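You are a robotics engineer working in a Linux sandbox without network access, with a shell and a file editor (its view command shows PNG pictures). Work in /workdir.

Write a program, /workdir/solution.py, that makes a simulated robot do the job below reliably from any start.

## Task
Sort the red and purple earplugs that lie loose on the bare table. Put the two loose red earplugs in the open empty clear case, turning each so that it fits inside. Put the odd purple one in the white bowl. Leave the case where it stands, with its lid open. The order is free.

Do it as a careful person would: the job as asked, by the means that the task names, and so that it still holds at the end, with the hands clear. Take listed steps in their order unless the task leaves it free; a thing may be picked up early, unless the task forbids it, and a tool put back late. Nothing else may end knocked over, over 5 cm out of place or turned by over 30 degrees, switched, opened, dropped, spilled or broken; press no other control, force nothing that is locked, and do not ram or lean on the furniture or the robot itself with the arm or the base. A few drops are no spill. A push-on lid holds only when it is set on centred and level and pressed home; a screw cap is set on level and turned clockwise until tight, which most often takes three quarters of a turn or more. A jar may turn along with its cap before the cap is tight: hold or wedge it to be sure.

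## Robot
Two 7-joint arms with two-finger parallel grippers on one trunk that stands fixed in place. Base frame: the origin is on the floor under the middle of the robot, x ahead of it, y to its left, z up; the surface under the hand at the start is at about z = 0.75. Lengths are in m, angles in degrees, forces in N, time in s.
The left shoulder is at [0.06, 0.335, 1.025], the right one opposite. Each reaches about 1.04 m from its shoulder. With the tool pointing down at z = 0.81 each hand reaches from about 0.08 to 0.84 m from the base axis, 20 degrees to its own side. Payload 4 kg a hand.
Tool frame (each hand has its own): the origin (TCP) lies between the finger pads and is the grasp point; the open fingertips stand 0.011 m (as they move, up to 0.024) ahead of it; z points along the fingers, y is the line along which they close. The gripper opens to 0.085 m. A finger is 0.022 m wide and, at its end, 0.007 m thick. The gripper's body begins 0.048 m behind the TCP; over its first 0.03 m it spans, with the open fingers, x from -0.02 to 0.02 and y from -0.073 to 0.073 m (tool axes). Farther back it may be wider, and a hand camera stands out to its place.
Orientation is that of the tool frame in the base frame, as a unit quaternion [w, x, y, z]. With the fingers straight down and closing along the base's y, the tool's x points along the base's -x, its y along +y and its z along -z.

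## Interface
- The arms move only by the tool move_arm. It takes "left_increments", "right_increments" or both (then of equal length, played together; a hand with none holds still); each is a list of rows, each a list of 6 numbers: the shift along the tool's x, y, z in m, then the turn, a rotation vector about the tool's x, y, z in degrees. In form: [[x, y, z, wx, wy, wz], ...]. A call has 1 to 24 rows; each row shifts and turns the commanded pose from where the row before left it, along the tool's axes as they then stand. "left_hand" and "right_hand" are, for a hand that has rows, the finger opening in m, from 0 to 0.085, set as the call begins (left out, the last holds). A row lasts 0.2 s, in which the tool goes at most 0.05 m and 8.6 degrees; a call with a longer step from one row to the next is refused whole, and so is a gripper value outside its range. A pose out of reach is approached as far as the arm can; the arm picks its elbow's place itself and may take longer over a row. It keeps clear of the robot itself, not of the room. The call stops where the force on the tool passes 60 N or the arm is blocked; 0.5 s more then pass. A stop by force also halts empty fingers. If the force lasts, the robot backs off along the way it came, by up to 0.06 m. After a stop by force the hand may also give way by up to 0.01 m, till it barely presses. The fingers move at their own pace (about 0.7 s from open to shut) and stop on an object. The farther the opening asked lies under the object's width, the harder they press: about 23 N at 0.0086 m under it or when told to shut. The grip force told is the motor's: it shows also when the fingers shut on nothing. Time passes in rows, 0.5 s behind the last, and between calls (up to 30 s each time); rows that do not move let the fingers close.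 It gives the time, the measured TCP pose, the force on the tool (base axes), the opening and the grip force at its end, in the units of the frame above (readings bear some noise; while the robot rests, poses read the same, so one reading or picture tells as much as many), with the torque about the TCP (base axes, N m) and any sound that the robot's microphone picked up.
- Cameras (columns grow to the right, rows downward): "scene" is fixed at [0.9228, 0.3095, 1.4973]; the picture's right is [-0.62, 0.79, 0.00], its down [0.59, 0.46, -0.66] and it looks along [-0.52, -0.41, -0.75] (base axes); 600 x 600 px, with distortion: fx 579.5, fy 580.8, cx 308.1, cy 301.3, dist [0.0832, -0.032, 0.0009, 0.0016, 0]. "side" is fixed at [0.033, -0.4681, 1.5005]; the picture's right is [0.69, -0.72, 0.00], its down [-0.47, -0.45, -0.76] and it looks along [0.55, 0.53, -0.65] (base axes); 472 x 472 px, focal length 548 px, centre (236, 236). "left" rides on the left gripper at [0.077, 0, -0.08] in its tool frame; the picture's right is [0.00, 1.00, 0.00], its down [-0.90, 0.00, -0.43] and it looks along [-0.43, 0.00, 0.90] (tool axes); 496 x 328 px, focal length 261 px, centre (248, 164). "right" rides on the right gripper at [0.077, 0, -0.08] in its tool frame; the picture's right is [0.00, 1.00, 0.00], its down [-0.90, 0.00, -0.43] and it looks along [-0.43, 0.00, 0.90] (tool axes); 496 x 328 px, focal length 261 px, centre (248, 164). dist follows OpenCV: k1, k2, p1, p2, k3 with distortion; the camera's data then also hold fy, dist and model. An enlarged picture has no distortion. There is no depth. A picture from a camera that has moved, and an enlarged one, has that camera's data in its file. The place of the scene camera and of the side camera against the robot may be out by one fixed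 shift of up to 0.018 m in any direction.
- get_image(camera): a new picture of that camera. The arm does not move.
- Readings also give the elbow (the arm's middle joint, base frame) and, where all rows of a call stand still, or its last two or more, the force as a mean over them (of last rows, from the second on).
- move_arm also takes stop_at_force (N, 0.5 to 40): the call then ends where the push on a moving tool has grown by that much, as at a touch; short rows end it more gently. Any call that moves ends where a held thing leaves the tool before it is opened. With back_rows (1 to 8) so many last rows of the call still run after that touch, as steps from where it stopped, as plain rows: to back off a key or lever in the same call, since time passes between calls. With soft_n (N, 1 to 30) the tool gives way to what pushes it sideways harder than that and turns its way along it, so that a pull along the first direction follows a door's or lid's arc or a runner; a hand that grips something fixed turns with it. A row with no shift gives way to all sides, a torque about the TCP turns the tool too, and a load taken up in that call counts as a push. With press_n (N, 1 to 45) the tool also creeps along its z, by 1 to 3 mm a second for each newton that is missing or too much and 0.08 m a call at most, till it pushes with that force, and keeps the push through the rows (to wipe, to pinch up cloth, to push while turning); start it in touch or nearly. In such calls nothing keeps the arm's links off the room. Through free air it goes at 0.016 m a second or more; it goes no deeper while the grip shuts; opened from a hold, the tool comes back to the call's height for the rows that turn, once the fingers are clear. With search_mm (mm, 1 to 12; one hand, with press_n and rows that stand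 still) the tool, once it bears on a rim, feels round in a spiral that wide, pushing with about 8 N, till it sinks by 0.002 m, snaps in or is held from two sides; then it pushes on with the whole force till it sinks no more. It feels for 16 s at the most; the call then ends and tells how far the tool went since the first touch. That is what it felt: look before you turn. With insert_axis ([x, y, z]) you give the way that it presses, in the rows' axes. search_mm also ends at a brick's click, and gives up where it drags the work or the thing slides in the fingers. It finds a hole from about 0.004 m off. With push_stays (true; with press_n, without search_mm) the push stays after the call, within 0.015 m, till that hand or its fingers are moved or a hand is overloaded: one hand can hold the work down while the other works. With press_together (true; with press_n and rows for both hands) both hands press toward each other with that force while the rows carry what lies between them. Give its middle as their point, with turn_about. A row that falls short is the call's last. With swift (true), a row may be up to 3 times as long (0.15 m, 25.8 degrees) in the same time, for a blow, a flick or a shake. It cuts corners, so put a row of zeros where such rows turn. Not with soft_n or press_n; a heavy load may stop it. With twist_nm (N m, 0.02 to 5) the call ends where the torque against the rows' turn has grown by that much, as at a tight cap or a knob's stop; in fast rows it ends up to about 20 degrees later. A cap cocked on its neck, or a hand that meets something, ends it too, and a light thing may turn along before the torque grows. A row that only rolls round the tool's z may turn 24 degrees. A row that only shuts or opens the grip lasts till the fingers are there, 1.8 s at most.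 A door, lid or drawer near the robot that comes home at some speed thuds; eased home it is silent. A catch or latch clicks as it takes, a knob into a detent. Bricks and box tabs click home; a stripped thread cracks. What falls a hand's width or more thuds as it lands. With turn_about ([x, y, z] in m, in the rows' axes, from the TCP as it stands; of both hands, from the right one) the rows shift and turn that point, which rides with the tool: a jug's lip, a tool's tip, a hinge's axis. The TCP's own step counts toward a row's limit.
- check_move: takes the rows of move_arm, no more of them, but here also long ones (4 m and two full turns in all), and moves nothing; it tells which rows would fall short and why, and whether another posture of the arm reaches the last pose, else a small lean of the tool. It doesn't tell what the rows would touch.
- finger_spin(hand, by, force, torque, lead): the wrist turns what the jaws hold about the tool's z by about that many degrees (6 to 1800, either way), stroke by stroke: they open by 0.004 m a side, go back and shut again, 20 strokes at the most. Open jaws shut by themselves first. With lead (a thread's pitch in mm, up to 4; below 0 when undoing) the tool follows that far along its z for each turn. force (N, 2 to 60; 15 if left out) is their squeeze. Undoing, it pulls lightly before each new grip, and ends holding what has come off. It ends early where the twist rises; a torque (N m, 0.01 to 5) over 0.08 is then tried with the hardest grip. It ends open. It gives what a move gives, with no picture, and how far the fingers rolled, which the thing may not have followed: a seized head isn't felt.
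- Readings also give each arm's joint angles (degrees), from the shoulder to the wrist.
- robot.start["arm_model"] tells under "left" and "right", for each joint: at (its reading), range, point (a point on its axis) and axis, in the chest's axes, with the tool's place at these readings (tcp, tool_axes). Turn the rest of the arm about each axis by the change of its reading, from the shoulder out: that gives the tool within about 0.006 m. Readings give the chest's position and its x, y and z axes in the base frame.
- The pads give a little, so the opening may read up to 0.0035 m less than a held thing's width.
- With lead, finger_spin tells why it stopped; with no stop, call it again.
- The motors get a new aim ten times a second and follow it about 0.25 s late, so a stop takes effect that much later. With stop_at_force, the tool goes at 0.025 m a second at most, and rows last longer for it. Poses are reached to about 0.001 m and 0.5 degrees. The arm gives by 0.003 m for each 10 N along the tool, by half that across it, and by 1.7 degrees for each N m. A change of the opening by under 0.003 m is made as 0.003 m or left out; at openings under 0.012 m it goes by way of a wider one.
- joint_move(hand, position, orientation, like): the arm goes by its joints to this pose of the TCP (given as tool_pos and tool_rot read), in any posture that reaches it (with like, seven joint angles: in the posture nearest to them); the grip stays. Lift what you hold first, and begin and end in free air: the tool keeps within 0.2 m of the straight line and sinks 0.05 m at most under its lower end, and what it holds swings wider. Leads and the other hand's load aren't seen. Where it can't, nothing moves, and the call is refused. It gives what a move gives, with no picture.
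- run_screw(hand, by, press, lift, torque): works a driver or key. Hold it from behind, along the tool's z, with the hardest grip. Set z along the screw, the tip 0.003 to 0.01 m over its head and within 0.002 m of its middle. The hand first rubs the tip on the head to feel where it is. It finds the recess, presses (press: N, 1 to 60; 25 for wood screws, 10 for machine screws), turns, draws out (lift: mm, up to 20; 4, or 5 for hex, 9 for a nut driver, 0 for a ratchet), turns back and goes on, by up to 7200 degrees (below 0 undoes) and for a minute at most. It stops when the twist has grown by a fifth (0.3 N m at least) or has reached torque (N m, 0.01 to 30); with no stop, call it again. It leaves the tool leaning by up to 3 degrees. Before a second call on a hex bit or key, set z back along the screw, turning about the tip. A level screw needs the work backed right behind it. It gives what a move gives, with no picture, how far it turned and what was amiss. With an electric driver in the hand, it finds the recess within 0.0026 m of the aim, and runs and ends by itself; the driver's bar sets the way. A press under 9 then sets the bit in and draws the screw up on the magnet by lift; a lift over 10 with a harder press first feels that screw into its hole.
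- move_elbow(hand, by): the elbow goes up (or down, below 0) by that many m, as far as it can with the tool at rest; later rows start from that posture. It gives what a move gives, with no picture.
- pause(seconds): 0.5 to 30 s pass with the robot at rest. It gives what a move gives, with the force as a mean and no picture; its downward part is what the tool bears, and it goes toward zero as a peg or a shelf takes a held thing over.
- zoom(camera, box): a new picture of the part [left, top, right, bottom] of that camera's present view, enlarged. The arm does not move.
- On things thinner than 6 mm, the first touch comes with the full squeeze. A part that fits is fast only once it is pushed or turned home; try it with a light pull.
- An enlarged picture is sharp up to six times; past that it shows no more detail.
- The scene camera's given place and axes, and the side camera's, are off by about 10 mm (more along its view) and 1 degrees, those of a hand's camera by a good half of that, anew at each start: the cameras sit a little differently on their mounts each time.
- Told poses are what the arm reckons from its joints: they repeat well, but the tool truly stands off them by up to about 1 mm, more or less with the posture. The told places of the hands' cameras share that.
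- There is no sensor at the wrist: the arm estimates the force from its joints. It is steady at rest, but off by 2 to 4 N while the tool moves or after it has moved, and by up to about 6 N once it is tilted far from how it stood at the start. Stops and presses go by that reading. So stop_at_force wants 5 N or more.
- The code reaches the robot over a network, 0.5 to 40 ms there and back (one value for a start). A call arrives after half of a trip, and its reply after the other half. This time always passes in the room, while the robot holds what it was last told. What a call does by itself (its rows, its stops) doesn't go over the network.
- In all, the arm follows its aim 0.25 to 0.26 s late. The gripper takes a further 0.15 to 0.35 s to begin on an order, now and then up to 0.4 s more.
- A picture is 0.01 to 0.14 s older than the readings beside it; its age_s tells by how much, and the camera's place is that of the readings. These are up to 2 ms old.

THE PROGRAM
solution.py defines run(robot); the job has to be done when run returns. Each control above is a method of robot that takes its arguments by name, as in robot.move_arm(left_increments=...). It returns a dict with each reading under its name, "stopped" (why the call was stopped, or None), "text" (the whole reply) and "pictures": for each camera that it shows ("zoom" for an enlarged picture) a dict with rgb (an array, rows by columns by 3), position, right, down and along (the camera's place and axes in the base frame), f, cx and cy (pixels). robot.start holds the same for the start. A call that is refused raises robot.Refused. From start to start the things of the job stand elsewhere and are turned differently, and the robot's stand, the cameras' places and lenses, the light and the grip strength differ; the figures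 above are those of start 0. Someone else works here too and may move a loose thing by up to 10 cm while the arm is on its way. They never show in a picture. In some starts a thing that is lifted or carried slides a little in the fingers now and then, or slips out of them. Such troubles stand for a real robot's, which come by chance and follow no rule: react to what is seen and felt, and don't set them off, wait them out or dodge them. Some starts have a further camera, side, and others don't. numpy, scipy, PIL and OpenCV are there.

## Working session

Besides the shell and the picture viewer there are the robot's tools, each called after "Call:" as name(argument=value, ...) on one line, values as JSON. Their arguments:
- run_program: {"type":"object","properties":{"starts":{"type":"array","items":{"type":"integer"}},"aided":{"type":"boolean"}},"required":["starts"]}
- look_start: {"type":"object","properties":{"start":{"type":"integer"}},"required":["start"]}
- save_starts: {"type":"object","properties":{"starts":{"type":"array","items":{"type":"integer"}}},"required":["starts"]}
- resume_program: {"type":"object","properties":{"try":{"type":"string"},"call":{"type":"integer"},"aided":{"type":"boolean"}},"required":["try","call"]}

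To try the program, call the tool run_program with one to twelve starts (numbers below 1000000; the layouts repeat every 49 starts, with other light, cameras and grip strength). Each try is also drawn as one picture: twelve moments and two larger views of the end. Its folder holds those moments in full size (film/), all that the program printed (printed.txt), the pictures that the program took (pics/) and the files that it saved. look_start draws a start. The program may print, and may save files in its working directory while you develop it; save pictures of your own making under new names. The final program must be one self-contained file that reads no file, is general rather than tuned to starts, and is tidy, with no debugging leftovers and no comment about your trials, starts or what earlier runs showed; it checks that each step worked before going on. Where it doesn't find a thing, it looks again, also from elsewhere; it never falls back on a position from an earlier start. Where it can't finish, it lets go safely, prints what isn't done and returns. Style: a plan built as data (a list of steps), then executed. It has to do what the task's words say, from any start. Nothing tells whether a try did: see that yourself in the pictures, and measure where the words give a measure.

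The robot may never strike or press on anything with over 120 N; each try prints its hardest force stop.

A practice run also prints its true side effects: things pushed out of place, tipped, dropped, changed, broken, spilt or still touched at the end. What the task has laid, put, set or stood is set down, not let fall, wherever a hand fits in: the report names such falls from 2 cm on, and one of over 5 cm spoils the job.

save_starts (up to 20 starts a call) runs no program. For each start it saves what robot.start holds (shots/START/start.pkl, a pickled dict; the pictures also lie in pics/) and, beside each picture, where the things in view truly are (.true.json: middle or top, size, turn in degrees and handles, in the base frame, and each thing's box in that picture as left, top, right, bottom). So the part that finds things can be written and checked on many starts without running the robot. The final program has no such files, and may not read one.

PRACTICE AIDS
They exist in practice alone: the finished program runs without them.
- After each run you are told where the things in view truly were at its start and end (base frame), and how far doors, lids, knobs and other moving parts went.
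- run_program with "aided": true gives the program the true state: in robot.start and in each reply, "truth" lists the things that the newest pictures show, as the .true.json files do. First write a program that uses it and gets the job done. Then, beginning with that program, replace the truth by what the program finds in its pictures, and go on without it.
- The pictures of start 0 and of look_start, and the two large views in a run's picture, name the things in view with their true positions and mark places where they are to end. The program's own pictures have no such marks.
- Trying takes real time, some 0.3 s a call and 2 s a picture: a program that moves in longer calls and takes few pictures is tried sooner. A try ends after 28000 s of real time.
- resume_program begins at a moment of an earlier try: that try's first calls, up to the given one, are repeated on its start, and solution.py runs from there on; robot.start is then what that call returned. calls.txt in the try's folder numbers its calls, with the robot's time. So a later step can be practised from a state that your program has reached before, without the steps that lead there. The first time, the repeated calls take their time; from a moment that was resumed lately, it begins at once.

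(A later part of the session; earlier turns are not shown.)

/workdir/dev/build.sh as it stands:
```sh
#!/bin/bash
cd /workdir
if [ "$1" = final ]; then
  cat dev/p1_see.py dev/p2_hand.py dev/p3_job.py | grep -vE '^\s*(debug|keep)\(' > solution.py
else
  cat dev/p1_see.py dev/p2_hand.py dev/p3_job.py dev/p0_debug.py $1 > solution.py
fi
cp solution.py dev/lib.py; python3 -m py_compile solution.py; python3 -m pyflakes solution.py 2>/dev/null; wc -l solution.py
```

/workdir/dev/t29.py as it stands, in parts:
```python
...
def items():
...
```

```bash
cd /workdir && cat dev/p1_see.py
```

```text
"""Sort the loose earplugs: the two red ones into the open clear case, the purple one into the white bowl.

The fixed cameras give a rough map of the table. The hand cameras, whose mounts are calibrated on an
earplug, give the exact places just before each grip and each release. Lengths are in m, angles in degrees.
"""
from contextlib import suppress
from copy import copy
from dataclasses import dataclass, field, replace
from functools import cached_property, partial
from itertools import product

import cv2
import numpy as np
from scipy import ndimage, optimize
from scipy.spatial.transform import Rotation

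TABLE = 0.75
WORK_AREA = ((0.30, -0.55), (1.00, 0.55))
WOOD_CHROMA = (0.15, -0.57)  # of the table top, for a camera with no colour cast

PLUG_RADIUS = 0.0055
PLUG_LEVEL = TABLE + PLUG_RADIUS
PLUG_PROFILE = ((-0.0116, 0.0055), (-0.004, 0.0055), (0.003, 0.0052), (0.007, 0.0047),
                (0.0095, 0.0037), (0.011, 0.0025), (0.0116, 0.0008))  # (along the axis, radius)
PLUG_AREA = 0.00023  # lying, seen from above
OUTLINE_BLUR = 0.45  # mm by which a patch of colour spreads beyond the thing, in a picture of usual sharpness

CASE_FLOOR = TABLE + 0.0015
CASE_RIM = TABLE + 0.0107
CASE_HALF = 0.0165  # from the middle to the centre line of the rim
CASE_WALL = 0.0015
CASE_CORNER = 0.0068
CASE_HINGE = 0.018
LID_OPEN = 145.0
PACKED_LEVEL = CASE_FLOOR + PLUG_RADIUS
PACKED_TOP = PACKED_LEVEL + PLUG_RADIUS

BOWL_RADIUS = 0.059
BOWL_RIM = TABLE + 0.046
BOWL_FLOOR = TABLE + 0.0065
TRAY_RIM = TABLE + 0.022


class Setback(Exception):
    """A step did not work out as it should."""


class OutOfReach(Setback):
    """A hand cannot get where it should go."""


# ---------------------------------------------------------------- geometry

def heading(angle):
    return np.array([np.cos(np.radians(angle)), np.sin(np.radians(angle))])


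def bearing(vector):
    return float(np.degrees(np.arctan2(vector[1], vector[0])))


def wrap(angle, period=360.0):
    return (angle + period / 2) % period - period / 2


def gap(a, b):
    """Distance between two points, seen from above."""
    return float(np.hypot(a[0] - b[0], a[1] - b[1]))


def turn(yaw, pitch=0.0):
    (cy, sy), (cp, sp) = heading(yaw), heading(pitch)
    return np.array([[cy * cp, -sy, -cy * sp], [sy * cp, cy, -sy * sp], [sp, 0.0, cp]])


def elevation(direction):
    return float(np.degrees(np.arctan2(direction[2], np.hypot(direction[0], direction[1]))))


def circle(radius, count):
    return radius * heading(np.arange(count) * 360.0 / count).T


def at_height(xy, z):
    xy = np.asarray(xy, float)[..., :2]
    return np.concatenate([xy, np.full(xy.shape[:-1] + (1,), z)], axis=-1)


def rounded_square(half, corner):
    """Points round a square with rounded corners, and their outward normals."""
    flat = half - corner
    bends = heading(np.array([15.0, 45.0, 75.0])).T
    points = np.vstack([[[half, y] for y in np.linspace(-flat, flat, 7)], flat + corner * bends])
    normals = np.vstack([[[1.0, 0.0]] * 7, bends])
    quarters = [turn(angle)[:2, :2].T for angle in (0, 90, 180, 270)]
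    return np.vstack([points @ q for q in quarters]), np.vstack([normals @ q for q in quarters])


RIM_POINTS, RIM_NORMALS = rounded_square(CASE_HALF, CASE_CORNER)
PLUG_POINTS = np.array([[x, *yz] for x, radius in PLUG_PROFILE for yz in circle(radius, 20)])
OUTLINE_NORMALS = circle(1.0, 48)


@dataclass
class Plug:
    colour: str
    centre: np.ndarray
    yaw: float
    pitch: float = 0.0
    bare: float = 1.0  # share of its surroundings that is bare table
    vivid: float = 1.0  # share of it that shows the full colour
    size: float = 1.0  # its area in the picture, in plugs

    @property
    def axis(self):
        return turn(self.yaw, self.pitch)[:, 0]

    @property
    def doubt(self):
        """0 for a plain plug on the bare table; over 2 for a scrap of colour or one wrapped in plastic."""
        return (max(0.0, 1 - self.bare / 0.4) + 4 * max(0.0, 0.65 - self.vivid)
                + 3 * max(0.0, abs(np.log(self.size / 1.1)) - 0.25))

    def lying_at(self, level):
        return replace(self, centre=at_height(self.centre, level), pitch=0.0)

    def points(self):
        return self.centre + PLUG_POINTS @ turn(self.yaw, self.pitch).T

    def spine(self):
        """Points on the axis, along the thick part."""
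        return self.centre + np.linspace(-0.010, 0.007, 12)[:, None] * self.axis

    def top(self, points, margin):
        """Height of the plug under each point; 0 beside it."""
        spine = self.spine()
        beside = np.linalg.norm(points[:, None, :2] - spine[:, :2], axis=2)
        return np.where(beside < PLUG_RADIUS + margin, spine[:, 2] + PLUG_RADIUS, 0.0).max(axis=1)


@dataclass
class Case:
    """The open case; yaw points from its middle to the hinge."""
    centre: np.ndarray
    yaw: float
    score: float = 0.0

    def world(self, local):
        return local @ turn(self.yaw).T + at_height(self.centre, 0.0)

    def local(self, points):
        return (points - at_height(self.centre, 0.0)) @ turn(self.yaw)

    def rim(self, outward=0.0):
        return self.world(at_height(RIM_POINTS + outward * RIM_NORMALS, CASE_RIM))

    def lid(self, outward=0.0):
        x, y = (RIM_POINTS + outward * RIM_NORMALS).T
        run, rise = heading(180.0 - LID_OPEN)
        reach = CASE_HINGE - x
        return self.world(np.column_stack([CASE_HINGE + run * reach, y, CASE_RIM - 0.0007 + rise * reach]))

    def inward(self, point):
        """The level direction that leads from the wall nearest to the point into the case."""
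        local = self.local(point)[:2]
        core = CASE_HALF - CASE_CORNER
        return at_height(heading(self.yaw + bearing(np.clip(local, -core, core) - 1.001 * local)), 0.0)

    def room(self, points):
        """Distance of each point from the wall's inner face, seen from above; below 0 beyond it."""
        beyond = np.abs(self.local(points)[:, :2]) - (CASE_HALF - CASE_CORNER)
        from_core = np.linalg.norm(np.maximum(beyond, 0.0), axis=1) + np.minimum(beyond.max(axis=1), 0.0)
        return CASE_CORNER - CASE_WALL / 2 - from_core

    def top(self, points, margin):
        """Height of the floor, the rim or the lid under each point; 0 beside the case."""
        room = self.room(points)
        box = np.select([room > margin, room > -CASE_WALL - margin], [CASE_FLOOR, CASE_RIM], 0.0)
        x, y, _ = self.local(points).T
        run, rise = heading(180.0 - LID_OPEN)
        out = x - CASE_HINGE + margin
        over_lid = (out > 0) & (out < 2 * (CASE_HINGE * run + margin)) & (np.abs(y) < CASE_HINGE + margin)
        return np.where(over_lid, CASE_RIM + out * rise / run, box)

    def holds(self, plug, tolerance):
        """Whether the plug lies within the walls and stands no higher than one flat on the floor."""
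        points = plug.points()
        return self.room(points).min() > -0.002 and points[:, 2].max() < PACKED_TOP + tolerance


# ---------------------------------------------------------------- seeing

class View:
    """A picture together with the camera that took it."""

    def __init__(self, picture, cast=(0.0, 0.0)):
        self.rgb = picture["rgb"]
        self.cast = cast
        self.position = np.array(picture["position"], float)
        self.axes = np.array([picture["right"], picture["down"], picture["along"]], float)
        self.focal = np.array([picture["f"], picture.get("fy", picture["f"])], float)
        self.middle = np.array([picture["cx"], picture["cy"]], float) - 0.5
        self.distortion = np.array(picture.get("dist", np.zeros(5)), float)

    def placed(self, position, axes):
        view = copy(self)
        view.position, view.axes = position, axes
        return view

    def project(self, points):
        local = (np.asarray(points, float) - self.position) @ self.axes.T
        plane = local[..., :2] / np.maximum(local[..., 2:], 1e-3)
        if self.distortion.any():
            k1, k2, p1, p2, k3 = self.distortion
            x, y = plane[..., 0], plane[..., 1]
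            r2 = np.minimum(x * x + y * y, 1.0)
            swell = 1 + r2 * (k1 + r2 * (k2 + r2 * k3))
            plane = np.stack([x * swell + 2 * p1 * x * y + p2 * (r2 + 2 * x * x),
                              y * swell + p1 * (r2 + 2 * y * y) + 2 * p2 * x * y], axis=-1)
        return plane * self.focal + self.middle

    def rays(self, pixels):
        plane = (np.asarray(pixels, float).reshape(-1, 2) - self.middle) / self.focal
        if self.distortion.any():
            plane = cv2.undistortPoints(plane[:, None], np.eye(3), self.distortion)[:, 0]
        return at_height(plane, 1.0) @ self.axes

    def ground(self, pixels, z):
        """Where the rays through these pixels meet the level z."""
        rays = self.rays(pixels)
        return self.position + rays * (z - self.position[2]) / np.minimum(rays[:, 2:], -1e-3)

    def pixel_size(self, point):
        return float((np.asarray(point) - self.position) @ self.axes[2]) / self.focal[0]

    def sees(self, points, margin=0.0):
        pixels = self.project(points)
        return np.all((pixels >= margin) & (pixels <= np.array(self.rgb.shape[1::-1]) - 1 - margin), axis=-1)

    def sample(self, image, points):
        """Values of an image of this view at points in space; NaN outside the picture."""
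        pixels = self.project(points)
        return ndimage.map_coordinates(image, [pixels[..., 1], pixels[..., 0]], order=1, cval=np.nan)

    @cached_property
    def smooth(self):
        return cv2.GaussianBlur(self.rgb.astype(np.float32), (0, 0), 0.8)

    @cached_property
    def chroma(self):
        """log(R/G) and log(B/G), which shade and exposure leave nearly unchanged, less the colour cast."""
        log = np.log(self.smooth + 2.0)
        return log[..., 0] - log[..., 1] - self.cast[0], log[..., 2] - log[..., 1] - self.cast[1]

    @cached_property
    def wood(self):
        """1 where the picture shows the yellow table top."""
        red, blue = self.chroma
        return ((blue < -0.3) & (red > -0.1) & (red < 0.45) & (self.smooth[..., 1] > 12)).astype(np.float32)

    @cached_property
    def bulky(self):
        """1 where a wide picture shows a thing far larger than a plug, other than a glare or a mark on the table."""
        solid = ndimage.binary_fill_holes((self.chroma[1] > -0.04) & (self.smooth[..., 1] < 180)).astype(np.float32)
        core = cv2.erode(solid, cv2.getStructuringElement(cv2.MORPH_ELLIPSE, (41, 41)))
        return cv2.dilate(core, cv2.getStructuringElement(cv2.MORPH_ELLIPSE, (55, 55))) * (1 - self.wood)

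    def paint(self, colour):
        """Masks of the sure core and of the whole extent of things in this earplug colour."""
        red, blue = self.chroma
        if colour == "red":
            tint = red + 0.35 * blue
            core, extent = (tint > 0.52) & (blue > -0.15), (tint > 0.36) & (blue > -0.6)
        else:
            tint = blue + 0.9 * red
            core = (tint > 0.3) & (blue > 0.26) & (red < 0.3) & (red > -0.15)
            extent = (tint > 0.15) & (blue > -0.2) & (red < 0.45) & (red > -0.15)
        lit = self.smooth.max(axis=2)
        return core & (lit > 14), extent & (lit > 6)

    def blobs(self, colour):
        """Pixel lists of the connected patches in this colour."""
        core, extent = self.paint(colour)
        extent = cv2.morphologyEx(extent.astype(np.uint8), cv2.MORPH_OPEN, np.ones((3, 3), np.uint8))
        labels, _ = ndimage.label(extent)
        found = []
        for label, box in enumerate(ndimage.find_objects(labels), 1):
            patch = labels[box] == label
            if (patch & core[box]).sum() >= max(4, 0.12 * patch.sum()):
                rows, columns = np.nonzero(ndimage.binary_fill_holes(patch))
                found.append(np.column_stack([columns + box[1].start, rows + box[0].start]))
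        return found


def colour_cast(picture):
    """By how much the camera and the light shift the chroma, judged by the table top."""
    view = View(picture)
    table = (view.chroma[1] < -0.3) & (view.smooth[..., 1] > 15)
    if table.mean() < 0.05:
        return 0.0, 0.0
    return tuple(float(np.clip(np.median(seen[table]) - usual, -0.2, 0.2))
                 for seen, usual in zip(view.chroma, WOOD_CHROMA))


def table_grid(low, high, step, z):
    x, y = np.meshgrid(np.arange(low[0], high[0], step), np.arange(low[1], high[1], step))
    return at_height(np.stack([x, y], axis=-1), z)


def in_work_area(point):
    low, high = WORK_AREA
    return low[0] < point[0] < high[0] and low[1] < point[1] < high[1]


def best_peaks(score, count, spacing):
    peaks = np.argwhere((score == ndimage.maximum_filter(score, spacing)) & (score > 0))
    return [tuple(peak) for peak in peaks[np.argsort(-score[tuple(peaks.T)])[:count]]]


def rough_plug(view, pixels, colour, z):
    """A patch read as one plug whose axis lies at the level z."""
    spots = view.ground(pixels, z)
    centre = spots.mean(axis=0)
    spread = np.cov(spots[:, :2].T)
    plug = Plug(colour, centre, bearing(np.linalg.eigh(spread)[1][:, 1]))
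    outline = cv2.convexHull(view.project(plug.points()).astype(np.float32))
    plug.size = len(pixels) / max(cv2.contourArea(outline), 1.0)
    around = view.sample(view.wood, at_height(centre[:2] + np.vstack([circle(r, 24) for r in (0.02, 0.026)]), z))
    plug.bare = float(np.nanmean(around)) if np.isfinite(around).any() else 0.0
    plug.vivid = float(view.paint(colour)[0][pixels[:, 1], pixels[:, 0]].mean())
    return plug


def find_plugs(view, colour, z=PLUG_LEVEL):
    """Every patch of this colour in the work area that could be a plug, with its pixels."""
    found = [(rough_plug(view, pixels, colour, z), pixels) for pixels in view.blobs(colour)]
    return [(plug, pixels) for plug, pixels in found if in_work_area(plug.centre) and 0.25 < plug.size < 3.2]


def outline_of(view, pixels):
    """Up to about 80 points on the edge of a patch, less those on the picture's border."""
    mask = np.zeros(view.rgb.shape[:2], np.uint8)
    mask[pixels[:, 1], pixels[:, 0]] = 1
    edge = np.vstack(cv2.findContours(mask, cv2.RETR_EXTERNAL, cv2.CHAIN_APPROX_NONE)[0])[:, 0]
    edge = edge[::max(1, len(edge) // 80)]
    return edge[np.all((edge > 0) & (edge < np.array(mask.shape[::-1]) - 1), axis=1)].astype(float)


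def outline_misfit(view, edge, plugs):
    """Signed distances in mm of edge points from the joint outline of the plugs."""
    distances = []
    for plug in plugs:
        support = (view.project(plug.points()) @ OUTLINE_NORMALS.T).max(axis=0)
        distances.append((edge @ OUTLINE_NORMALS.T - support).max(axis=1) + 0.5)
    return np.min(distances, axis=0) * view.pixel_size(plugs[0].centre) * 1000


def fit_plugs(sightings, guesses, lying=True):
    """Fit the plug shape to (view, pixels) sightings; height and pitch stay as guessed if lying.

    Returns the plugs and the mean misfit of their outline in mm.
    """
    edges = [(view, outline_of(view, pixels)) for view, pixels in sightings]
    free = 3 if lying else 5

    def shaped(values, flips):
        steps = np.pad(values[1:].reshape(len(guesses), free), ((0, 0), (0, 5 - free)))
        return [replace(g, centre=g.centre + s[[0, 1, 3]] / 1000, yaw=g.yaw + flip + 5 * s[2],
                        pitch=(-g.pitch if flip else g.pitch) + 5 * s[4])
                for g, s, flip in zip(guesses, steps, flips)]

    def misfit(values, flips):
        plugs, blur = shaped(values, flips), OUTLINE_BLUR + 0.1 * values[0]
        return np.concatenate([outline_misfit(view, edge, plugs) - blur for view, edge in edges] + [0.03 * values])

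    start = np.full(1 + free * len(guesses), 0.01)
    fits = [(optimize.least_squares(misfit, start, args=(flips,), loss="soft_l1", f_scale=0.3, x_scale=100.0,
                                    max_nfev=30), flips) for flips in product((0, 180), repeat=len(guesses))]
    fit, flips = min(fits, key=lambda pair: pair[0].cost)
    return shaped(fit.x, flips), float(np.abs(fit.fun).mean())


def plugs_near(views, colour, point, radius):
    """The one or two plugs near the point, located in space from several pictures."""
    patches = [find_plugs(view, colour, point[2]) for view in views]
    seeds = [plug.centre for found in patches for plug, _ in found if gap(plug.centre, point) < radius]
    if not seeds:
        return []
    patches = [[(plug, pixels) for plug, pixels in found if any(gap(plug.centre, seed) < 0.015 for seed in seeds)]
               for found in patches]
    if not all(patches):
        raise Setback(f"the {colour} earplug does not show in every picture")
    sightings = [(view, np.vstack([pixels for _, pixels in found])) for view, found in zip(views, patches)]
    sizes = [sum(plug.size for plug, _ in found) for found in patches]
    view, pixels = sightings[int(np.argmax(sizes))]
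    splits = [[pixels]]
    if max(sizes) > 1.55:
        sides = [(pixels - pixels.mean(axis=0)) @ heading(angle) > 0 for angle in (0, 45, 90, 135)]
        splits = [[pixels[side], pixels[~side]] for side in sides]
    fits = [fit_plugs(sightings, [rough_plug(view, part, colour, point[2]) for part in split]) for split in splits]
    plugs, misfit = fit_plugs(sightings, min(fits, key=lambda fit: fit[1])[0], lying=False)
    debug("plugs", colour, np.round(sizes, 2), "misfit", round(misfit, 2), plugs, "top", [round(1000 * (q.points()[:, 2].max() - PACKED_TOP), 1) for q in plugs])
    if misfit > 0.7:
        raise Setback(f"the {colour} earplug does not show clearly")
    return plugs


def find_bowl(view, low, high):
    """Middle of the likeliest bowl, be it partly out of the picture, and the share of its round rim that shows."""
    step = 0.002
    grid = table_grid(np.subtract(low, 0.08), np.add(high, 0.08), step, BOWL_RIM)
    red, blue = view.chroma
    white = (np.abs(red + 0.08) < 0.28) & (np.abs(blue - 0.08) < 0.36) & (view.smooth[..., 1] > 16)
    white = view.sample(white - np.float32(0.5), grid)
    seen, white = np.isfinite(white).astype(np.float32), np.nan_to_num(white)
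    radius = step * np.hypot(*np.mgrid[-40:41, -40:41])

    def mean(image, inner, outer):
        band = ((radius >= inner) & (radius < outer)).astype(np.float32)
        return cv2.filter2D(image, -1, band / band.sum(), borderType=cv2.BORDER_CONSTANT)

    rings = [mean(white, middle - step / 2, middle + step / 2) for middle in BOWL_RADIUS + step * np.arange(-3, 6)]
    rim = np.max([inner - outer for inner, outer in zip(rings, rings[2:])], axis=0)
    filling = 0.5 + mean(white, 0.0, BOWL_RADIUS - 0.01) / np.maximum(mean(seen, 0.0, BOWL_RADIUS - 0.01), 0.2)
    score = rim * filling / np.maximum(mean(seen, BOWL_RADIUS - step, BOWL_RADIUS + step), 0.6)
    peak = np.unravel_index(score.argmax(), score.shape)
    return at_height(grid[peak], BOWL_FLOOR), float(rim[peak])


def area_in_bowl(view, centre, colour):
    """How much of the bowl's floor shows this earplug colour, in plugs."""
    step, reach = 0.001, BOWL_RADIUS - 0.015
    grid = table_grid(centre[:2] - reach, centre[:2] + reach, step, BOWL_FLOOR + PLUG_RADIUS)
    floor = grid[np.linalg.norm(grid[..., :2] - centre[:2], axis=-1) < reach]
    return float(np.nansum(view.sample(view.paint(colour)[0].astype(np.float32), floor))) * step ** 2 / PLUG_AREA


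def rim_image(view, point):
    """Blueness of the picture, in which the clear plastic's edges stand out from the wood."""
    blur = max(0.0004 / view.pixel_size(point), 0.3)
    return cv2.GaussianBlur(np.minimum(view.chroma[1], 0.15), (0, 0), blur)


def ridge(view, image, ring, width):
    """How much bluer the picture is on a ring than on both sides of it; NaN outside the picture."""
    inner, on, outer = view.sample(image, np.stack([ring(-width), ring(0.0), ring(width)]))
    return np.clip(on - 0.5 * (inner + outer) - 0.25 * np.abs(inner - outer), -0.05, 0.3)


def case_score(view, image, case, width, lid_weight):
    rim, lid = (np.nan_to_num(ridge(view, image, ring, width)) for ring in (case.rim, case.lid))
    weakest_side = rim.reshape(4, -1).mean(axis=1).min()
    return float((0.75 * rim.mean() + 0.25 * weakest_side + lid_weight * lid.mean()) / (1 + lid_weight))


def fit_case(view, guess, lid_weight=0.15, image=None):
    """Move a guess onto the nearest rim in the picture; a rim with no bare table round it scores low."""
    image = rim_image(view, guess.centre) if image is None else image
    narrow = max(0.0017, 1.6 * view.pixel_size(guess.centre))

    def moved(values):
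        return Case(guess.centre + [values[0] / 1000, values[1] / 1000, 0.0], guess.yaw + 3 * values[2])

    fit = optimize.minimize(lambda values: -case_score(view, image, moved(values), narrow, lid_weight),
                            np.zeros(3), method="Nelder-Mead",
                            options={"initial_simplex": np.vstack([np.zeros(3), np.eye(3)]),
                                     "xatol": 0.05, "fatol": 1e-4})
    case = moved(fit.x)
    bare = float(np.nan_to_num(view.sample(view.wood, case.rim(0.012)), nan=0.5).mean())
    case.score = -fit.fun * min(1.0, bare / 0.5)
    return case


def refit_case(view, case):
    """The best rim that the picture shows at or right beside the case's known place."""
    image = rim_image(view, case.centre)
    guesses = [replace(case, centre=case.centre + shift) for shift in at_height(circle(0.0022, 6), 0.0)]
    return max((fit_case(view, guess, image=image) for guess in (case, *guesses)), key=lambda fit: fit.score)


def find_cases(view, low, high, count=6):
    """Open cases in this part of the table, the likeliest first."""
    step = 0.001
    grid = table_grid(np.subtract(low, 0.025), np.add(high, 0.025), step, CASE_RIM)
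    visible = grid[view.sees(grid)]
    if len(visible) < 2500:
        return []
    grid = table_grid(visible.min(axis=0), visible.max(axis=0), step, CASE_RIM)
    image = rim_image(view, visible.mean(axis=0))
    flat = np.nan_to_num(view.sample(image, grid), nan=0.15)
    lines = np.minimum(cv2.morphologyEx(flat, cv2.MORPH_TOPHAT, np.ones((7, 7), np.uint8)), 0.3)
    yaws = np.arange(0.0, 90.0, 7.5)
    scores = []
    for yaw in yaws:
        kernel = np.zeros((61, 61), np.float32)
        for outward, weight in ((0.0, 1.0), (0.004, -0.6), (-0.007, -0.4)):
            cells = np.round(Case(np.zeros(3), yaw).rim(outward)[:, :2] / step).astype(int) + 30
            np.add.at(kernel, (cells[:, 1], cells[:, 0]), weight / len(cells))
        scores.append(cv2.filter2D(lines, -1, cv2.GaussianBlur(kernel, (0, 0), 0.8)))
    scores = np.array(scores)
    cases = []
    for peak in best_peaks(scores.max(axis=0), count, 11):
        yaw = yaws[scores[(slice(None), *peak)].argmax()]
        cases += [fit_case(view, Case(grid[peak], yaw + side), 1.0, image) for side in (0, 90, 180, 270)]
    return sorted(cases, key=lambda case: -case.score)
```

```bash
cd /workdir && dev/build.sh
```

```text
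1418 solution.py
```

Call:
run_program(starts=[12547,14001,14075,14150,14222,14297])

```text
start 12547: the program ran to its end; ended at 242 s after 125 calls; force stops 0; side effects: none; picture: runs/026_start12547/film.png
truly, at the start (base frame, m): earplug middle [0.515, -0.113, 0.755], turned -82.0 degrees; spare case middle [0.563, -0.133, 0.755], turned -69.0 degrees; earplug middle [0.837, 0.22, 0.755], turned 16.0 degrees; earplug middle [0.68, 0.354, 0.755], turned 138.0 degrees; bowl middle [0.492, -0.244, 0.773], turned -7.0 degrees; jar lid middle [0.63, -0.4, 0.859], turned 180.0 degrees; case lid middle [0.596, -0.121, 0.767], turned to 145.3 degrees (shut 0.0, open 170.0); sorting tray middle [0.58, 0.33, 0.761], turned -88.0 degrees; knobbed jar middle [0.63, -0.4, 0.8], turned 180.0 degrees; case lid middle [0.695, -0.1, 0.784], turned to -0.0 degrees (shut 0.0, open 170.0); earplug middle [0.689, -0.102, 0.775], turned -79.0 degrees; case lid middle [0.697, -0.137, 0.766], turned to -0.0 degrees (shut 0.0, open 170.0); earplug middle [0.691, -0.139, 0.758], turned -80.0 degrees; earplug case middle [0.696, -0.1, 0.773], turned -172.0 degrees; earplug middle [0.702, -0.099, 0.775], turned 101.0 degrees; earplug case middle [0.697, -0.138, 0.756], turned -173.0 degrees
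truly, at the end (base frame, m): earplug middle [0.563, -0.14, 0.757], turned 17.0 degrees; spare case middle [0.563, -0.133, 0.755], turned -69.0 degrees; earplug middle [0.559, -0.127, 0.757], turned 20.0 degrees; earplug middle [0.494, -0.248, 0.762], turned 126.0 degrees; bowl middle [0.492, -0.244, 0.773], turned -7.0 degrees; jar lid middle [0.63, -0.4, 0.859], turned 180.0 degrees; knobbed jar middle [0.63, -0.4, 0.8], turned 180.0 degrees; spare zip bag middle [0.577, 0.603, 0.751]; sorting tray middle [0.58, 0.33, 0.761], turned -88.0 degrees
truly, parts that move: case lid turns from 0 (shut) to 170 (open) degrees: 145.3 at the start, 145.3 to 145.3 on the way, 145.3 at the end; case lid turns from 0 (shut) to 170 (open) degrees: -0 at the start, -0 to -0 on the way, -0 at the end; case lid turns from 0 (shut) to 170 (open) degrees: -0 at the start, -0 to -0 on the way, -0 at the end; kitchen scale tare button slides from 0 (shut) to 2 (open) mm: -0 at the start, -0 to -0 on the way, -0 at the end; case lid turns from 0 (shut) to 170 (open) degrees: -0 at the start, -0 to -0 on the way, -0 at the end; case lid turns from 0 (shut) to 170 (open) degrees: -0 at the start, -0 to -0 on the way, -0 at the end
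done: the purple earplug in the white bowl
done: the first red earplug in the case
done: the second red earplug in the case
done: the purple earplug still in the white bowl

start 14001: the program ran to its end; ended at 215 s after 117 calls; force stops 0; side effects: none; picture: runs/026_start14001/film.png
truly, at the start (base frame, m): earplug middle [0.474, -0.056, 0.755], turned -149.0 degrees; spare case middle [0.523, 0.046, 0.755], turned -55.0 degrees; earplug middle [0.843, 0.13, 0.755], turned -167.0 degrees; earplug middle [0.666, 0.195, 0.755], turned -66.0 degrees; bowl middle [0.567, -0.153, 0.773], turned -90.0 degrees; sorting tray middle [0.58, 0.28, 0.761], turned -88.0 degrees; case lid middle [0.695, -0.15, 0.784], turned to -0.0 degrees (shut 0.0, open 170.0); case lid middle [0.694, -0.113, 0.784], turned to -0.0 degrees (shut 0.0, open 170.0); earplug middle [0.689, -0.152, 0.775], turned -79.0 degrees; case lid middle [0.552, 0.066, 0.767], turned to 145.3 degrees (shut 0.0, open 170.0); earplug middle [0.694, -0.12, 0.775], turned 3.0 degrees; earplug middle [0.693, -0.106, 0.775], turned -177.0 degrees; earplug case middle [0.695, -0.15, 0.773], turned -172.0 degrees; earplug case middle [0.694, -0.113, 0.773], turned -90.0 degrees; earplug middle [0.702, -0.149, 0.775], turned 101.0 degrees; case lid middle [0.695, -0.146, 0.766], turned to -0.0 degrees (shut 0.0, open 170.0)
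truly, at the end (base frame, m): earplug middle [0.522, 0.052, 0.757], turned -146.0 degrees; spare case middle [0.523, 0.046, 0.755], turned -55.0 degrees; earplug middle [0.527, 0.038, 0.757], turned -144.0 degrees; earplug middle [0.568, -0.152, 0.762], turned -44.0 degrees; bowl middle [0.567, -0.153, 0.773], turned -90.0 degrees; jar lid middle [0.63, -0.45, 0.859], turned 180.0 degrees; spare zip bag middle [0.577, 0.553, 0.751]; knobbed jar middle [0.63, -0.45, 0.8], turned 180.0 degrees; sorting tray middle [0.58, 0.28, 0.761], turned -88.0 degrees
truly, parts that move: case lid turns from 0 (shut) to 170 (open) degrees: -0 at the start, -0 to -0 on the way, -0 at the end; case lid turns from 0 (shut) to 170 (open) degrees: -0 at the start, -0 to -0 on the way, -0 at the end; case lid turns from 0 (shut) to 170 (open) degrees: 145.3 at the start, 145.3 to 145.3 on the way, 145.3 at the end; case lid turns from 0 (shut) to 170 (open) degrees: -0 at the start, -0 to -0 on the way, -0 at the end; case lid turns from 0 (shut) to 170 (open) degrees: 145.3 at the start, -0 to 145.3 on the way, 145.3 at the end; case lid turns from 0 (shut) to 170 (open) degrees: -0 at the start, -0 to -0 on the way, -0 at the end; case lid turns from 0 (shut) to 170 (open) degrees: -0 at the start, -0 to -0 on the way, -0 at the end; case lid turns from 0 (shut) to 170 (open) degrees: -0 at the start, -0 to -0 on the way, -0 at the end
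done: the purple earplug in the white bowl
done: the first red earplug in the case
done: the second red earplug in the case
done: the purple earplug still in the white bowl

start 14075: the program ran to its end; ended at 248 s after 135 calls; force stops 0; side effects: none; picture: runs/026_start14075/film.png
truly, at the start (base frame, m): earplug middle [0.775, -0.038, 0.755], turned 161.0 degrees; spare case middle [0.677, -0.053, 0.755], turned 11.0 degrees; earplug middle [0.682, 0.184, 0.755], turned 29.0 degrees; earplug middle [0.71, 0.102, 0.755], turned -107.0 degrees; bowl middle [0.531, 0.031, 0.773], turned 25.0 degrees; sorting tray middle [0.58, 0.23, 0.761], turned -88.0 degrees; earplug middle [0.755, 0.241, 0.76]; spare zip bag middle [0.577, 0.503, 0.751]; case lid middle [0.694, -0.163, 0.784], turned to -0.0 degrees (shut 0.0, open 170.0); earplug middle [0.766, 0.286, 0.76]; earplug middle [0.764, 0.195, 0.76]; case lid middle [0.695, -0.2, 0.784], turned to -0.0 degrees (shut 0.0, open 170.0); earplug middle [0.693, -0.156, 0.775], turned -177.0 degrees; earplug middle [0.694, -0.17, 0.775], turned 3.0 degrees; earplug middle [0.689, -0.202, 0.775], turned -79.0 degrees; earplug case middle [0.694, -0.163, 0.773], turned -90.0 degrees
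truly, at the end (base frame, m): earplug middle [0.685, -0.053, 0.757], turned 102.0 degrees; spare case middle [0.677, -0.053, 0.755], turned 11.0 degrees; earplug middle [0.669, -0.053, 0.757], turned -78.0 degrees; earplug middle [0.533, 0.03, 0.762], turned 147.0 degrees; bowl middle [0.531, 0.031, 0.773], turned 25.0 degrees; jar lid middle [0.63, -0.5, 0.859], turned 180.0 degrees; spare zip bag middle [0.577, 0.503, 0.751]; knobbed jar middle [0.63, -0.5, 0.8], turned 180.0 degrees; sorting tray middle [0.58, 0.23, 0.761], turned -88.0 degrees
truly, parts that move: case lid turns from 0 (shut) to 170 (open) degrees: -0 at the start, -0 to -0 on the way, -0 at the end; case lid turns from 0 (shut) to 170 (open) degrees: -0 at the start, -0 to -0 on the way, -0 at the end; case lid turns from 0 (shut) to 170 (open) degrees: -0 at the start, -0 to -0 on the way, -0 at the end; case lid turns from 0 (shut) to 170 (open) degrees: 145.3 at the start, 145.3 to 145.4 on the way, 145.4 at the end; case lid turns from 0 (shut) to 170 (open) degrees: 145.3 at the start, 145.3 to 145.4 on the way, 145.4 at the end; kitchen scale tare button slides from 0 (shut) to 2 (open) mm: -0 at the start, -0 to -0 on the way, -0 at the end; case lid turns from 0 (shut) to 170 (open) degrees: -0 at the start, -0 to -0 on the way, -0 at the end; case lid turns from 0 (shut) to 170 (open) degrees: -0 at the start, -0 to -0 on the way, -0 at the end
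done: the purple earplug in the white bowl
done: the first red earplug in the case
done: the second red earplug in the case
done: the purple earplug still in the white bowl

start 14150: the program ran to its end; ended at 218 s after 117 calls; force stops 0; side effects: none; picture: runs/026_start14150/film.png
truly, at the start (base frame, m): earplug middle [0.69, 0.065, 0.755], turned -153.0 degrees; spare case middle [0.591, 0.091, 0.755], turned -90.0 degrees; earplug middle [0.626, 0.214, 0.755], turned -105.0 degrees; earplug middle [0.587, 0.18, 0.755], turned -50.0 degrees; bowl middle [0.57, -0.245, 0.773], turned -70.0 degrees; sorting tray middle [0.58, 0.33, 0.761], turned -88.0 degrees; case lid middle [0.695, -0.1, 0.784], turned to -0.0 degrees (shut 0.0, open 170.0); case lid middle [0.694, -0.063, 0.784], turned to -0.0 degrees (shut 0.0, open 170.0); earplug middle [0.689, -0.102, 0.775], turned -79.0 degrees; earplug middle [0.694, -0.07, 0.775], turned 3.0 degrees; earplug middle [0.693, -0.056, 0.775], turned -177.0 degrees; earplug case middle [0.696, -0.1, 0.773], turned -172.0 degrees; earplug middle [0.702, -0.099, 0.775], turned 101.0 degrees; earplug case middle [0.694, -0.063, 0.773], turned -90.0 degrees; case lid middle [0.695, -0.096, 0.766], turned to -0.0 degrees (shut 0.0, open 170.0); case lid middle [0.697, -0.137, 0.766], turned to -0.0 degrees (shut 0.0, open 170.0)
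truly, at the end (base frame, m): earplug middle [0.594, 0.097, 0.757], turned 177.0 degrees; spare case middle [0.591, 0.091, 0.755], turned -90.0 degrees; earplug middle [0.594, 0.083, 0.757], turned 178.0 degrees; earplug middle [0.57, -0.246, 0.762], turned -48.0 degrees; bowl middle [0.57, -0.245, 0.773], turned -70.0 degrees; jar lid middle [0.63, -0.4, 0.859], turned 180.0 degrees; knobbed jar middle [0.63, -0.4, 0.8], turned 180.0 degrees; spare zip bag middle [0.577, 0.603, 0.751]; sorting tray middle [0.58, 0.33, 0.761], turned -88.0 degrees
truly, parts that move: case lid turns from 0 (shut) to 170 (open) degrees: -0 at the start, -0 to -0 on the way, -0 at the end; case lid turns from 0 (shut) to 170 (open) degrees: -0 at the start, -0 to -0 on the way, -0 at the end; case lid turns from 0 (shut) to 170 (open) degrees: -0 at the start, -0 to -0 on the way, -0 at the end; case lid turns from 0 (shut) to 170 (open) degrees: -0 at the start, -0 to -0 on the way, -0 at the end; case lid turns from 0 (shut) to 170 (open) degrees: 145.3 at the start, 145.3 to 145.4 on the way, 145.4 at the end; case lid turns from 0 (shut) to 170 (open) degrees: 145.3 at the start, 145.3 to 145.4 on the way, 145.4 at the end; case lid turns from 0 (shut) to 170 (open) degrees: -0 at the start, -0 to -0 on the way, -0 at the end; case lid turns from 0 (shut) to 170 (open) degrees: -0 at the start, -0 to -0 on the way, -0 at the end
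done: the purple earplug in the white bowl
done: the first red earplug in the case
done: the second red earplug in the case
done: the purple earplug still in the white bowl

start 14222: the program ran to its end; ended at 208 s after 117 calls; force stops 0; side effects: none; picture: runs/026_start14222/film.png
truly, at the start (base frame, m): earplug middle [0.775, -0.038, 0.755], turned 161.0 degrees; spare case middle [0.677, -0.053, 0.755], turned 11.0 degrees; earplug middle [0.682, 0.184, 0.755], turned 29.0 degrees; earplug middle [0.71, 0.102, 0.755], turned -107.0 degrees; bowl middle [0.531, 0.031, 0.773], turned 25.0 degrees; sorting tray middle [0.58, 0.23, 0.761], turned -88.0 degrees; case lid middle [0.694, -0.163, 0.784], turned to -0.0 degrees (shut 0.0, open 170.0); case lid middle [0.695, -0.2, 0.784], turned to -0.0 degrees (shut 0.0, open 170.0); earplug middle [0.694, -0.17, 0.775], turned 3.0 degrees; earplug middle [0.693, -0.156, 0.775], turned -177.0 degrees; earplug middle [0.689, -0.202, 0.775], turned -79.0 degrees; earplug case middle [0.694, -0.163, 0.773], turned -90.0 degrees; earplug case middle [0.695, -0.2, 0.773], turned -172.0 degrees; case lid middle [0.694, -0.159, 0.766], turned to -0.0 degrees (shut 0.0, open 170.0); earplug middle [0.702, -0.199, 0.775], turned 101.0 degrees; earplug middle [0.686, -0.161, 0.758], turned -81.0 degrees
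truly, at the end (base frame, m): earplug middle [0.684, -0.05, 0.757], turned 102.0 degrees; spare case middle [0.677, -0.053, 0.755], turned 11.0 degrees; earplug middle [0.671, -0.053, 0.757], turned -78.0 degrees; earplug middle [0.534, 0.031, 0.762], turned 147.0 degrees; bowl middle [0.531, 0.031, 0.773], turned 25.0 degrees; spare zip bag middle [0.577, 0.503, 0.751]; sorting tray middle [0.58, 0.23, 0.761], turned -88.0 degrees; kitchen scale tare button middle [0.729, 0.445, 0.769], slid to -0.0 (shut 0.0, open 0.002)
truly, parts that move: case lid turns from 0 (shut) to 170 (open) degrees: -0 at the start, -0 to -0 on the way, -0 at the end; case lid turns from 0 (shut) to 170 (open) degrees: -0 at the start, -0 to -0 on the way, -0 at the end; case lid turns from 0 (shut) to 170 (open) degrees: -0 at the start, -0 to -0 on the way, -0 at the end; case lid turns from 0 (shut) to 170 (open) degrees: -0 at the start, -0 to -0 on the way, -0 at the end; kitchen scale tare button slides from 0 (shut) to 2 (open) mm: -0 at the start, -0 to -0 on the way, -0 at the end; case lid turns from 0 (shut) to 170 (open) degrees: 145.3 at the start, 145.3 to 145.4 on the way, 145.4 at the end; case lid turns from 0 (shut) to 170 (open) degrees: 145.3 at the start, 145.3 to 145.4 on the way, 145.4 at the end; case lid turns from 0 (shut) to 170 (open) degrees: -0 at the start, -0 to -0 on the way, -0 at the end
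done: the purple earplug in the white bowl
done: the first red earplug in the case
done: the second red earplug in the case
done: the purple earplug still in the white bowl

start 14297: the program ran to its end; ended at 253 s after 139 calls; force stops 0; side effects: none; picture: runs/026_start14297/film.png
truly, at the start (base frame, m): earplug middle [0.69, 0.065, 0.755], turned -153.0 degrees; spare case middle [0.591, 0.091, 0.755], turned -90.0 degrees; earplug middle [0.626, 0.214, 0.755], turned -105.0 degrees; earplug middle [0.587, 0.18, 0.755], turned -50.0 degrees; bowl middle [0.57, -0.245, 0.773], turned -70.0 degrees; sorting tray middle [0.58, 0.33, 0.761], turned -88.0 degrees; earplug middle [0.755, 0.341, 0.76]; earplug middle [0.766, 0.386, 0.76]; earplug middle [0.764, 0.296, 0.76]; case lid middle [0.696, -0.1, 0.784], turned to -0.0 degrees (shut 0.0, open 170.0); sorting tray middle [0.78, 0.33, 0.761], turned -93.0 degrees; case lid middle [0.694, -0.063, 0.784], turned to -0.0 degrees (shut 0.0, open 170.0); earplug middle [0.689, -0.102, 0.775], turned -79.0 degrees; spare zip bag middle [0.577, 0.603, 0.751]; kitchen scale tare button middle [0.729, 0.545, 0.769], slid to -0.0 (shut 0.0, open 0.002); earplug middle [0.694, -0.069, 0.775], turned 3.0 degrees
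truly, at the end (base frame, m): earplug middle [0.594, 0.084, 0.757], turned -178.0 degrees; spare case middle [0.591, 0.091, 0.755], turned -90.0 degrees; earplug middle [0.593, 0.097, 0.757], turned -178.0 degrees; earplug middle [0.568, -0.244, 0.762], turned 10.0 degrees; bowl middle [0.57, -0.245, 0.773], turned -69.0 degrees; jar lid middle [0.63, -0.4, 0.859], turned 180.0 degrees; knobbed jar middle [0.63, -0.4, 0.8], turned 180.0 degrees; spare zip bag middle [0.577, 0.603, 0.751]; sorting tray middle [0.58, 0.33, 0.761], turned -88.0 degrees
truly, parts that move: case lid turns from 0 (shut) to 170 (open) degrees: -0 at the start, -0 to -0 on the way, -0 at the end; case lid turns from 0 (shut) to 170 (open) degrees: -0 at the start, -0 to -0 on the way, -0 at the end; kitchen scale tare button slides from 0 (shut) to 2 (open) mm: -0 at the start, -0 to -0 on the way, -0 at the end; case lid turns from 0 (shut) to 170 (open) degrees: -0 at the start, -0 to -0 on the way, -0 at the end; case lid turns from 0 (shut) to 170 (open) degrees: 145.3 at the start, 145.3 to 145.4 on the way, 145.4 at the end; case lid turns from 0 (shut) to 170 (open) degrees: -0 at the start, -0 to -0 on the way, -0 at the end; case lid turns from 0 (shut) to 170 (open) degrees: 145.3 at the start, 145.3 to 145.4 on the way, 145.4 at the end; case lid turns from 0 (shut) to 170 (open) degrees: -0 at the start, -0 to -0 on the way, -0 at the end
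done: the purple earplug in the white bowl
done: the first red earplug in the case
done: the second red earplug in the case
done: the purple earplug still in the white bowl
```

```bash
cd /workdir; for s in $(seq 0 48); do ls shots/$s/pics | grep -q side && echo -n "$s:y " || echo -n "$s:n "; done; echo; for d in runs/02[3-6]_start*; do ls $d/pics | grep -q side && echo -n "y" || echo -n "n"; done; echo; cat > /tmp/x_noside.py <<'EOF'

_run_full = run
def run(robot):
    class _NoSide:
        def __init__(s, r):
            s.r = r; s.Refused = r.Refused
            s.start = dict(r.start); s.start["pictures"] = {k: v for k, v in r.start["pictures"].items() if k != "side"}
        def __getattr__(s, name): return getattr(s.r, name)
    _run_full(_NoSide(robot))
EOF
dev/build.sh /tmp/x_noside.py; cut -c1-260 runs/026_start12547/log.txt | head -40
```

```text
0:y 1:y 2:y 3:y 4:y 5:y 6:y 7:y 8:y 9:y 10:y 11:y 12:y 13:y 14:y 15:y 16:y 17:y 18:y 19:y 20:y 21:y 22:y 23:y 24:y 25:y 26:y 27:y 28:y 29:y 30:y 31:y 32:y 33:y 34:y 35:y 36:y 37:y 38:y 39:y 40:y 41:y 42:y 43:y 44:y 45:y 46:y 47:y 48:y 
yyyyyyyyyyyyyyyyyyyyyyyyyyyyyyyyyyyy
1427 solution.py
[6 t17 c9] leads {red: [[ 0.507 -0.102  0.755], [0.832 0.227 0.756]], purple: [[0.68  0.361 0.756]], case: [[ 0.55  -0.106  0.761], [ 0.623 -0.106  0.761], [0.941 0.128 0.761], [ 0.483 -0.082  0.761]], bowl: [[ 0.478 -0.214  0.756]]}
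[8 t28 c9] found [Plug(p [688.2 353.8 755.5] yaw 138 pitch 0 doubt 0.0)]
[22 t46 c11] calibration left [-5.52  2.61  1.38  0.27  0.42  0.18 -7.15 -0.63] [0.13 0.47 0.14 0.05 0.24 0.19 0.18]
[26 t51 c11] bowl [ 0.492 -0.244  0.756] 0.9938
[26 t51 c11] in bowl 0
[33 t63 c12] plugs purple [1.11 1.11] misfit 0.1 [Plug(p [679.8 354.3 756.1] yaw 138 pitch 1 doubt 0.0)] top [-1]
[33 t63 c12] grip Grip(Pose([679.8 354.3 751.7] yaw -42 lean [0. 0.]) open 0.022 held Plug(p [ 0.   0.  -3.8] yaw -180 pitch 0 doubt 0.0) sq True cost 0.7) plug Plug(p [679.8 354.3 755.5] yaw 138 pitch 0 doubt 0.0)
[36 t69 c12] last look [-0.212  0.327  0.   ]
[38 t74 c12] at grip [-0.314  0.128  0.   ] None
[39 t75 c12] shut 0.007 0.009 8.3
[44 t84 c12] bowl again [0. 0. 0.] 0.7726
[46 t88 c12] release Pose([ 492.1 -244.2  761.8] yaw -53 lean [ 2. -2.]) [-0.802 -0.297 -0.426] 0.009 None
[50 t94 c13] bowl [ 0.492 -0.244  0.756] 0.9702
[50 t94 c13] in bowl 1.195
[54 t103 c13] found [Plug(r [ 518.3 -109.7  755.5] yaw 94 pitch 0 doubt 0.0)]
[58 t113 c15] case guesses [Case([ 564.7 -132.6] yaw 20.8 s 0.048), Case([ 564.8 -132.6] yaw -160.1 s 0.025), Case([ 564.6 -132.6] yaw -67.7 s 0.024)]
[62 t121 c20] case Case([ 563.3 -133. ] yaw 20.8 s 0.178) Case([ 563.2 -133.2] yaw 20.3 s 0.166) [0.09, 0.11, 0.17, 0.28]
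[69 t136 c20] plugs red [1.17 1.13] misfit 0.13 [Plug(r [ 515.1 -113.1  755.9] yaw -82 pitch 4 doubt 0.0)] top [-1.2]
[69 t136 c21] grip Grip(Pose([ 515.1 -113.1  751.7] yaw -82 lean [0. 0.]) open 0.022 held Plug(r [ 0.   0.  -3.8] yaw 0 pitch 0 doubt 0.0) sq True cost 1.1) plug Plug(r [ 515.1 -113.1  755.5] yaw -82 pitch 0 doubt 0.0)
[73 t144 c21] last look [0.009 0.068 0.   ]
[75 t149 c21] at grip [ 0.333 -0.214 -0.3  ] None
[76 t150 c21] shut 0.007 0.0094 5.8
[80 t156 c22] case again [-0.198  0.291  0.   ] 0.2744 0.1635
[85 t162 c22] release Pose([ 565.7 -139.8  762.4] yaw 21 lean [0. 0.]) [-0.041 -0.311 -0.3  ] 0.0094 None
[91 t172 c27] case Case([ 562.9 -133. ] yaw 20.8 s 0.155) Case([ 563.1 -133.1] yaw 20.3 s 0.150) [0.09, 0.13, 0.15, 0.25]
[91 t172 c27] plugs red [1.2  1.16] misfit 0.1 [Plug(r [ 563.  -139.5  757.7] yaw 18 pitch 0 doubt 0.0)] top [0.7]
[91 t172 c28] slot 2.631 [0.35 6.99] -2.88
[93 t181 c28] found [Plug(r [836.4 219.8 755.5] yaw -163 pitch 0 doubt 0.0)]
[100 t192 c31] plugs red [1.11 1.12] misfit 0.1 [Plug(r [836.8 220.  755.6] yaw 16 pitch 1 doubt 0.0)] top [-1.4]
[100 t192 c33] grip Grip(Pose([836.8 220.  754.5] yaw 16 lean [14.  4.]) open 0.016 held Plug(r [ 0.2 -0.  -0.9] yaw 0 pitch 15 doubt 0.0) sq True cost 6.3) plug Plug(r [836.8 220.  755.5] yaw 16 pitch 0 doubt 0.0)
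[103 t198 c33] last look [ 0.18  -0.024  0.   ]
[105 t203 c33] at grip [0.193 0.417 0.378] None
[106 t204 c33] shut 0.007 0.009 10
[110 t210 c33] case again [-0.334  0.084  0.   ] 0.4112 0.1199
[115 t216 c33] release Pose([ 560.5 -126.3  767. ] yaw 18 lean [14.  5.]) [-0.136  0.483 -0.44 ] 0.009 None
[121 t226 c37] case Case([ 562.8 -132.9] yaw 20.7 s 0.145) Case([ 563.2 -133.3] yaw 20.3 s 0.135) [0.1, 0.12, 0.14, 0.23]
[121 t226 c41] plugs red [2.43 2.36] misfit 0.11 [Plug(r [ 559.4 -126.4  757.9] yaw 20 pitch -2 doubt 0.0), Plug(r [ 563.1 -139.5  758. ] yaw 18 pitch 0 doubt 0.0)] top [1.2, 1]
[123 t236 c41] bowl [ 0.492 -0.244  0.756] 0.9898
[123 t236 c41] in bowl 1.205
[125 t242 c41] PRINT done: the purple earplug in the white bowl
```

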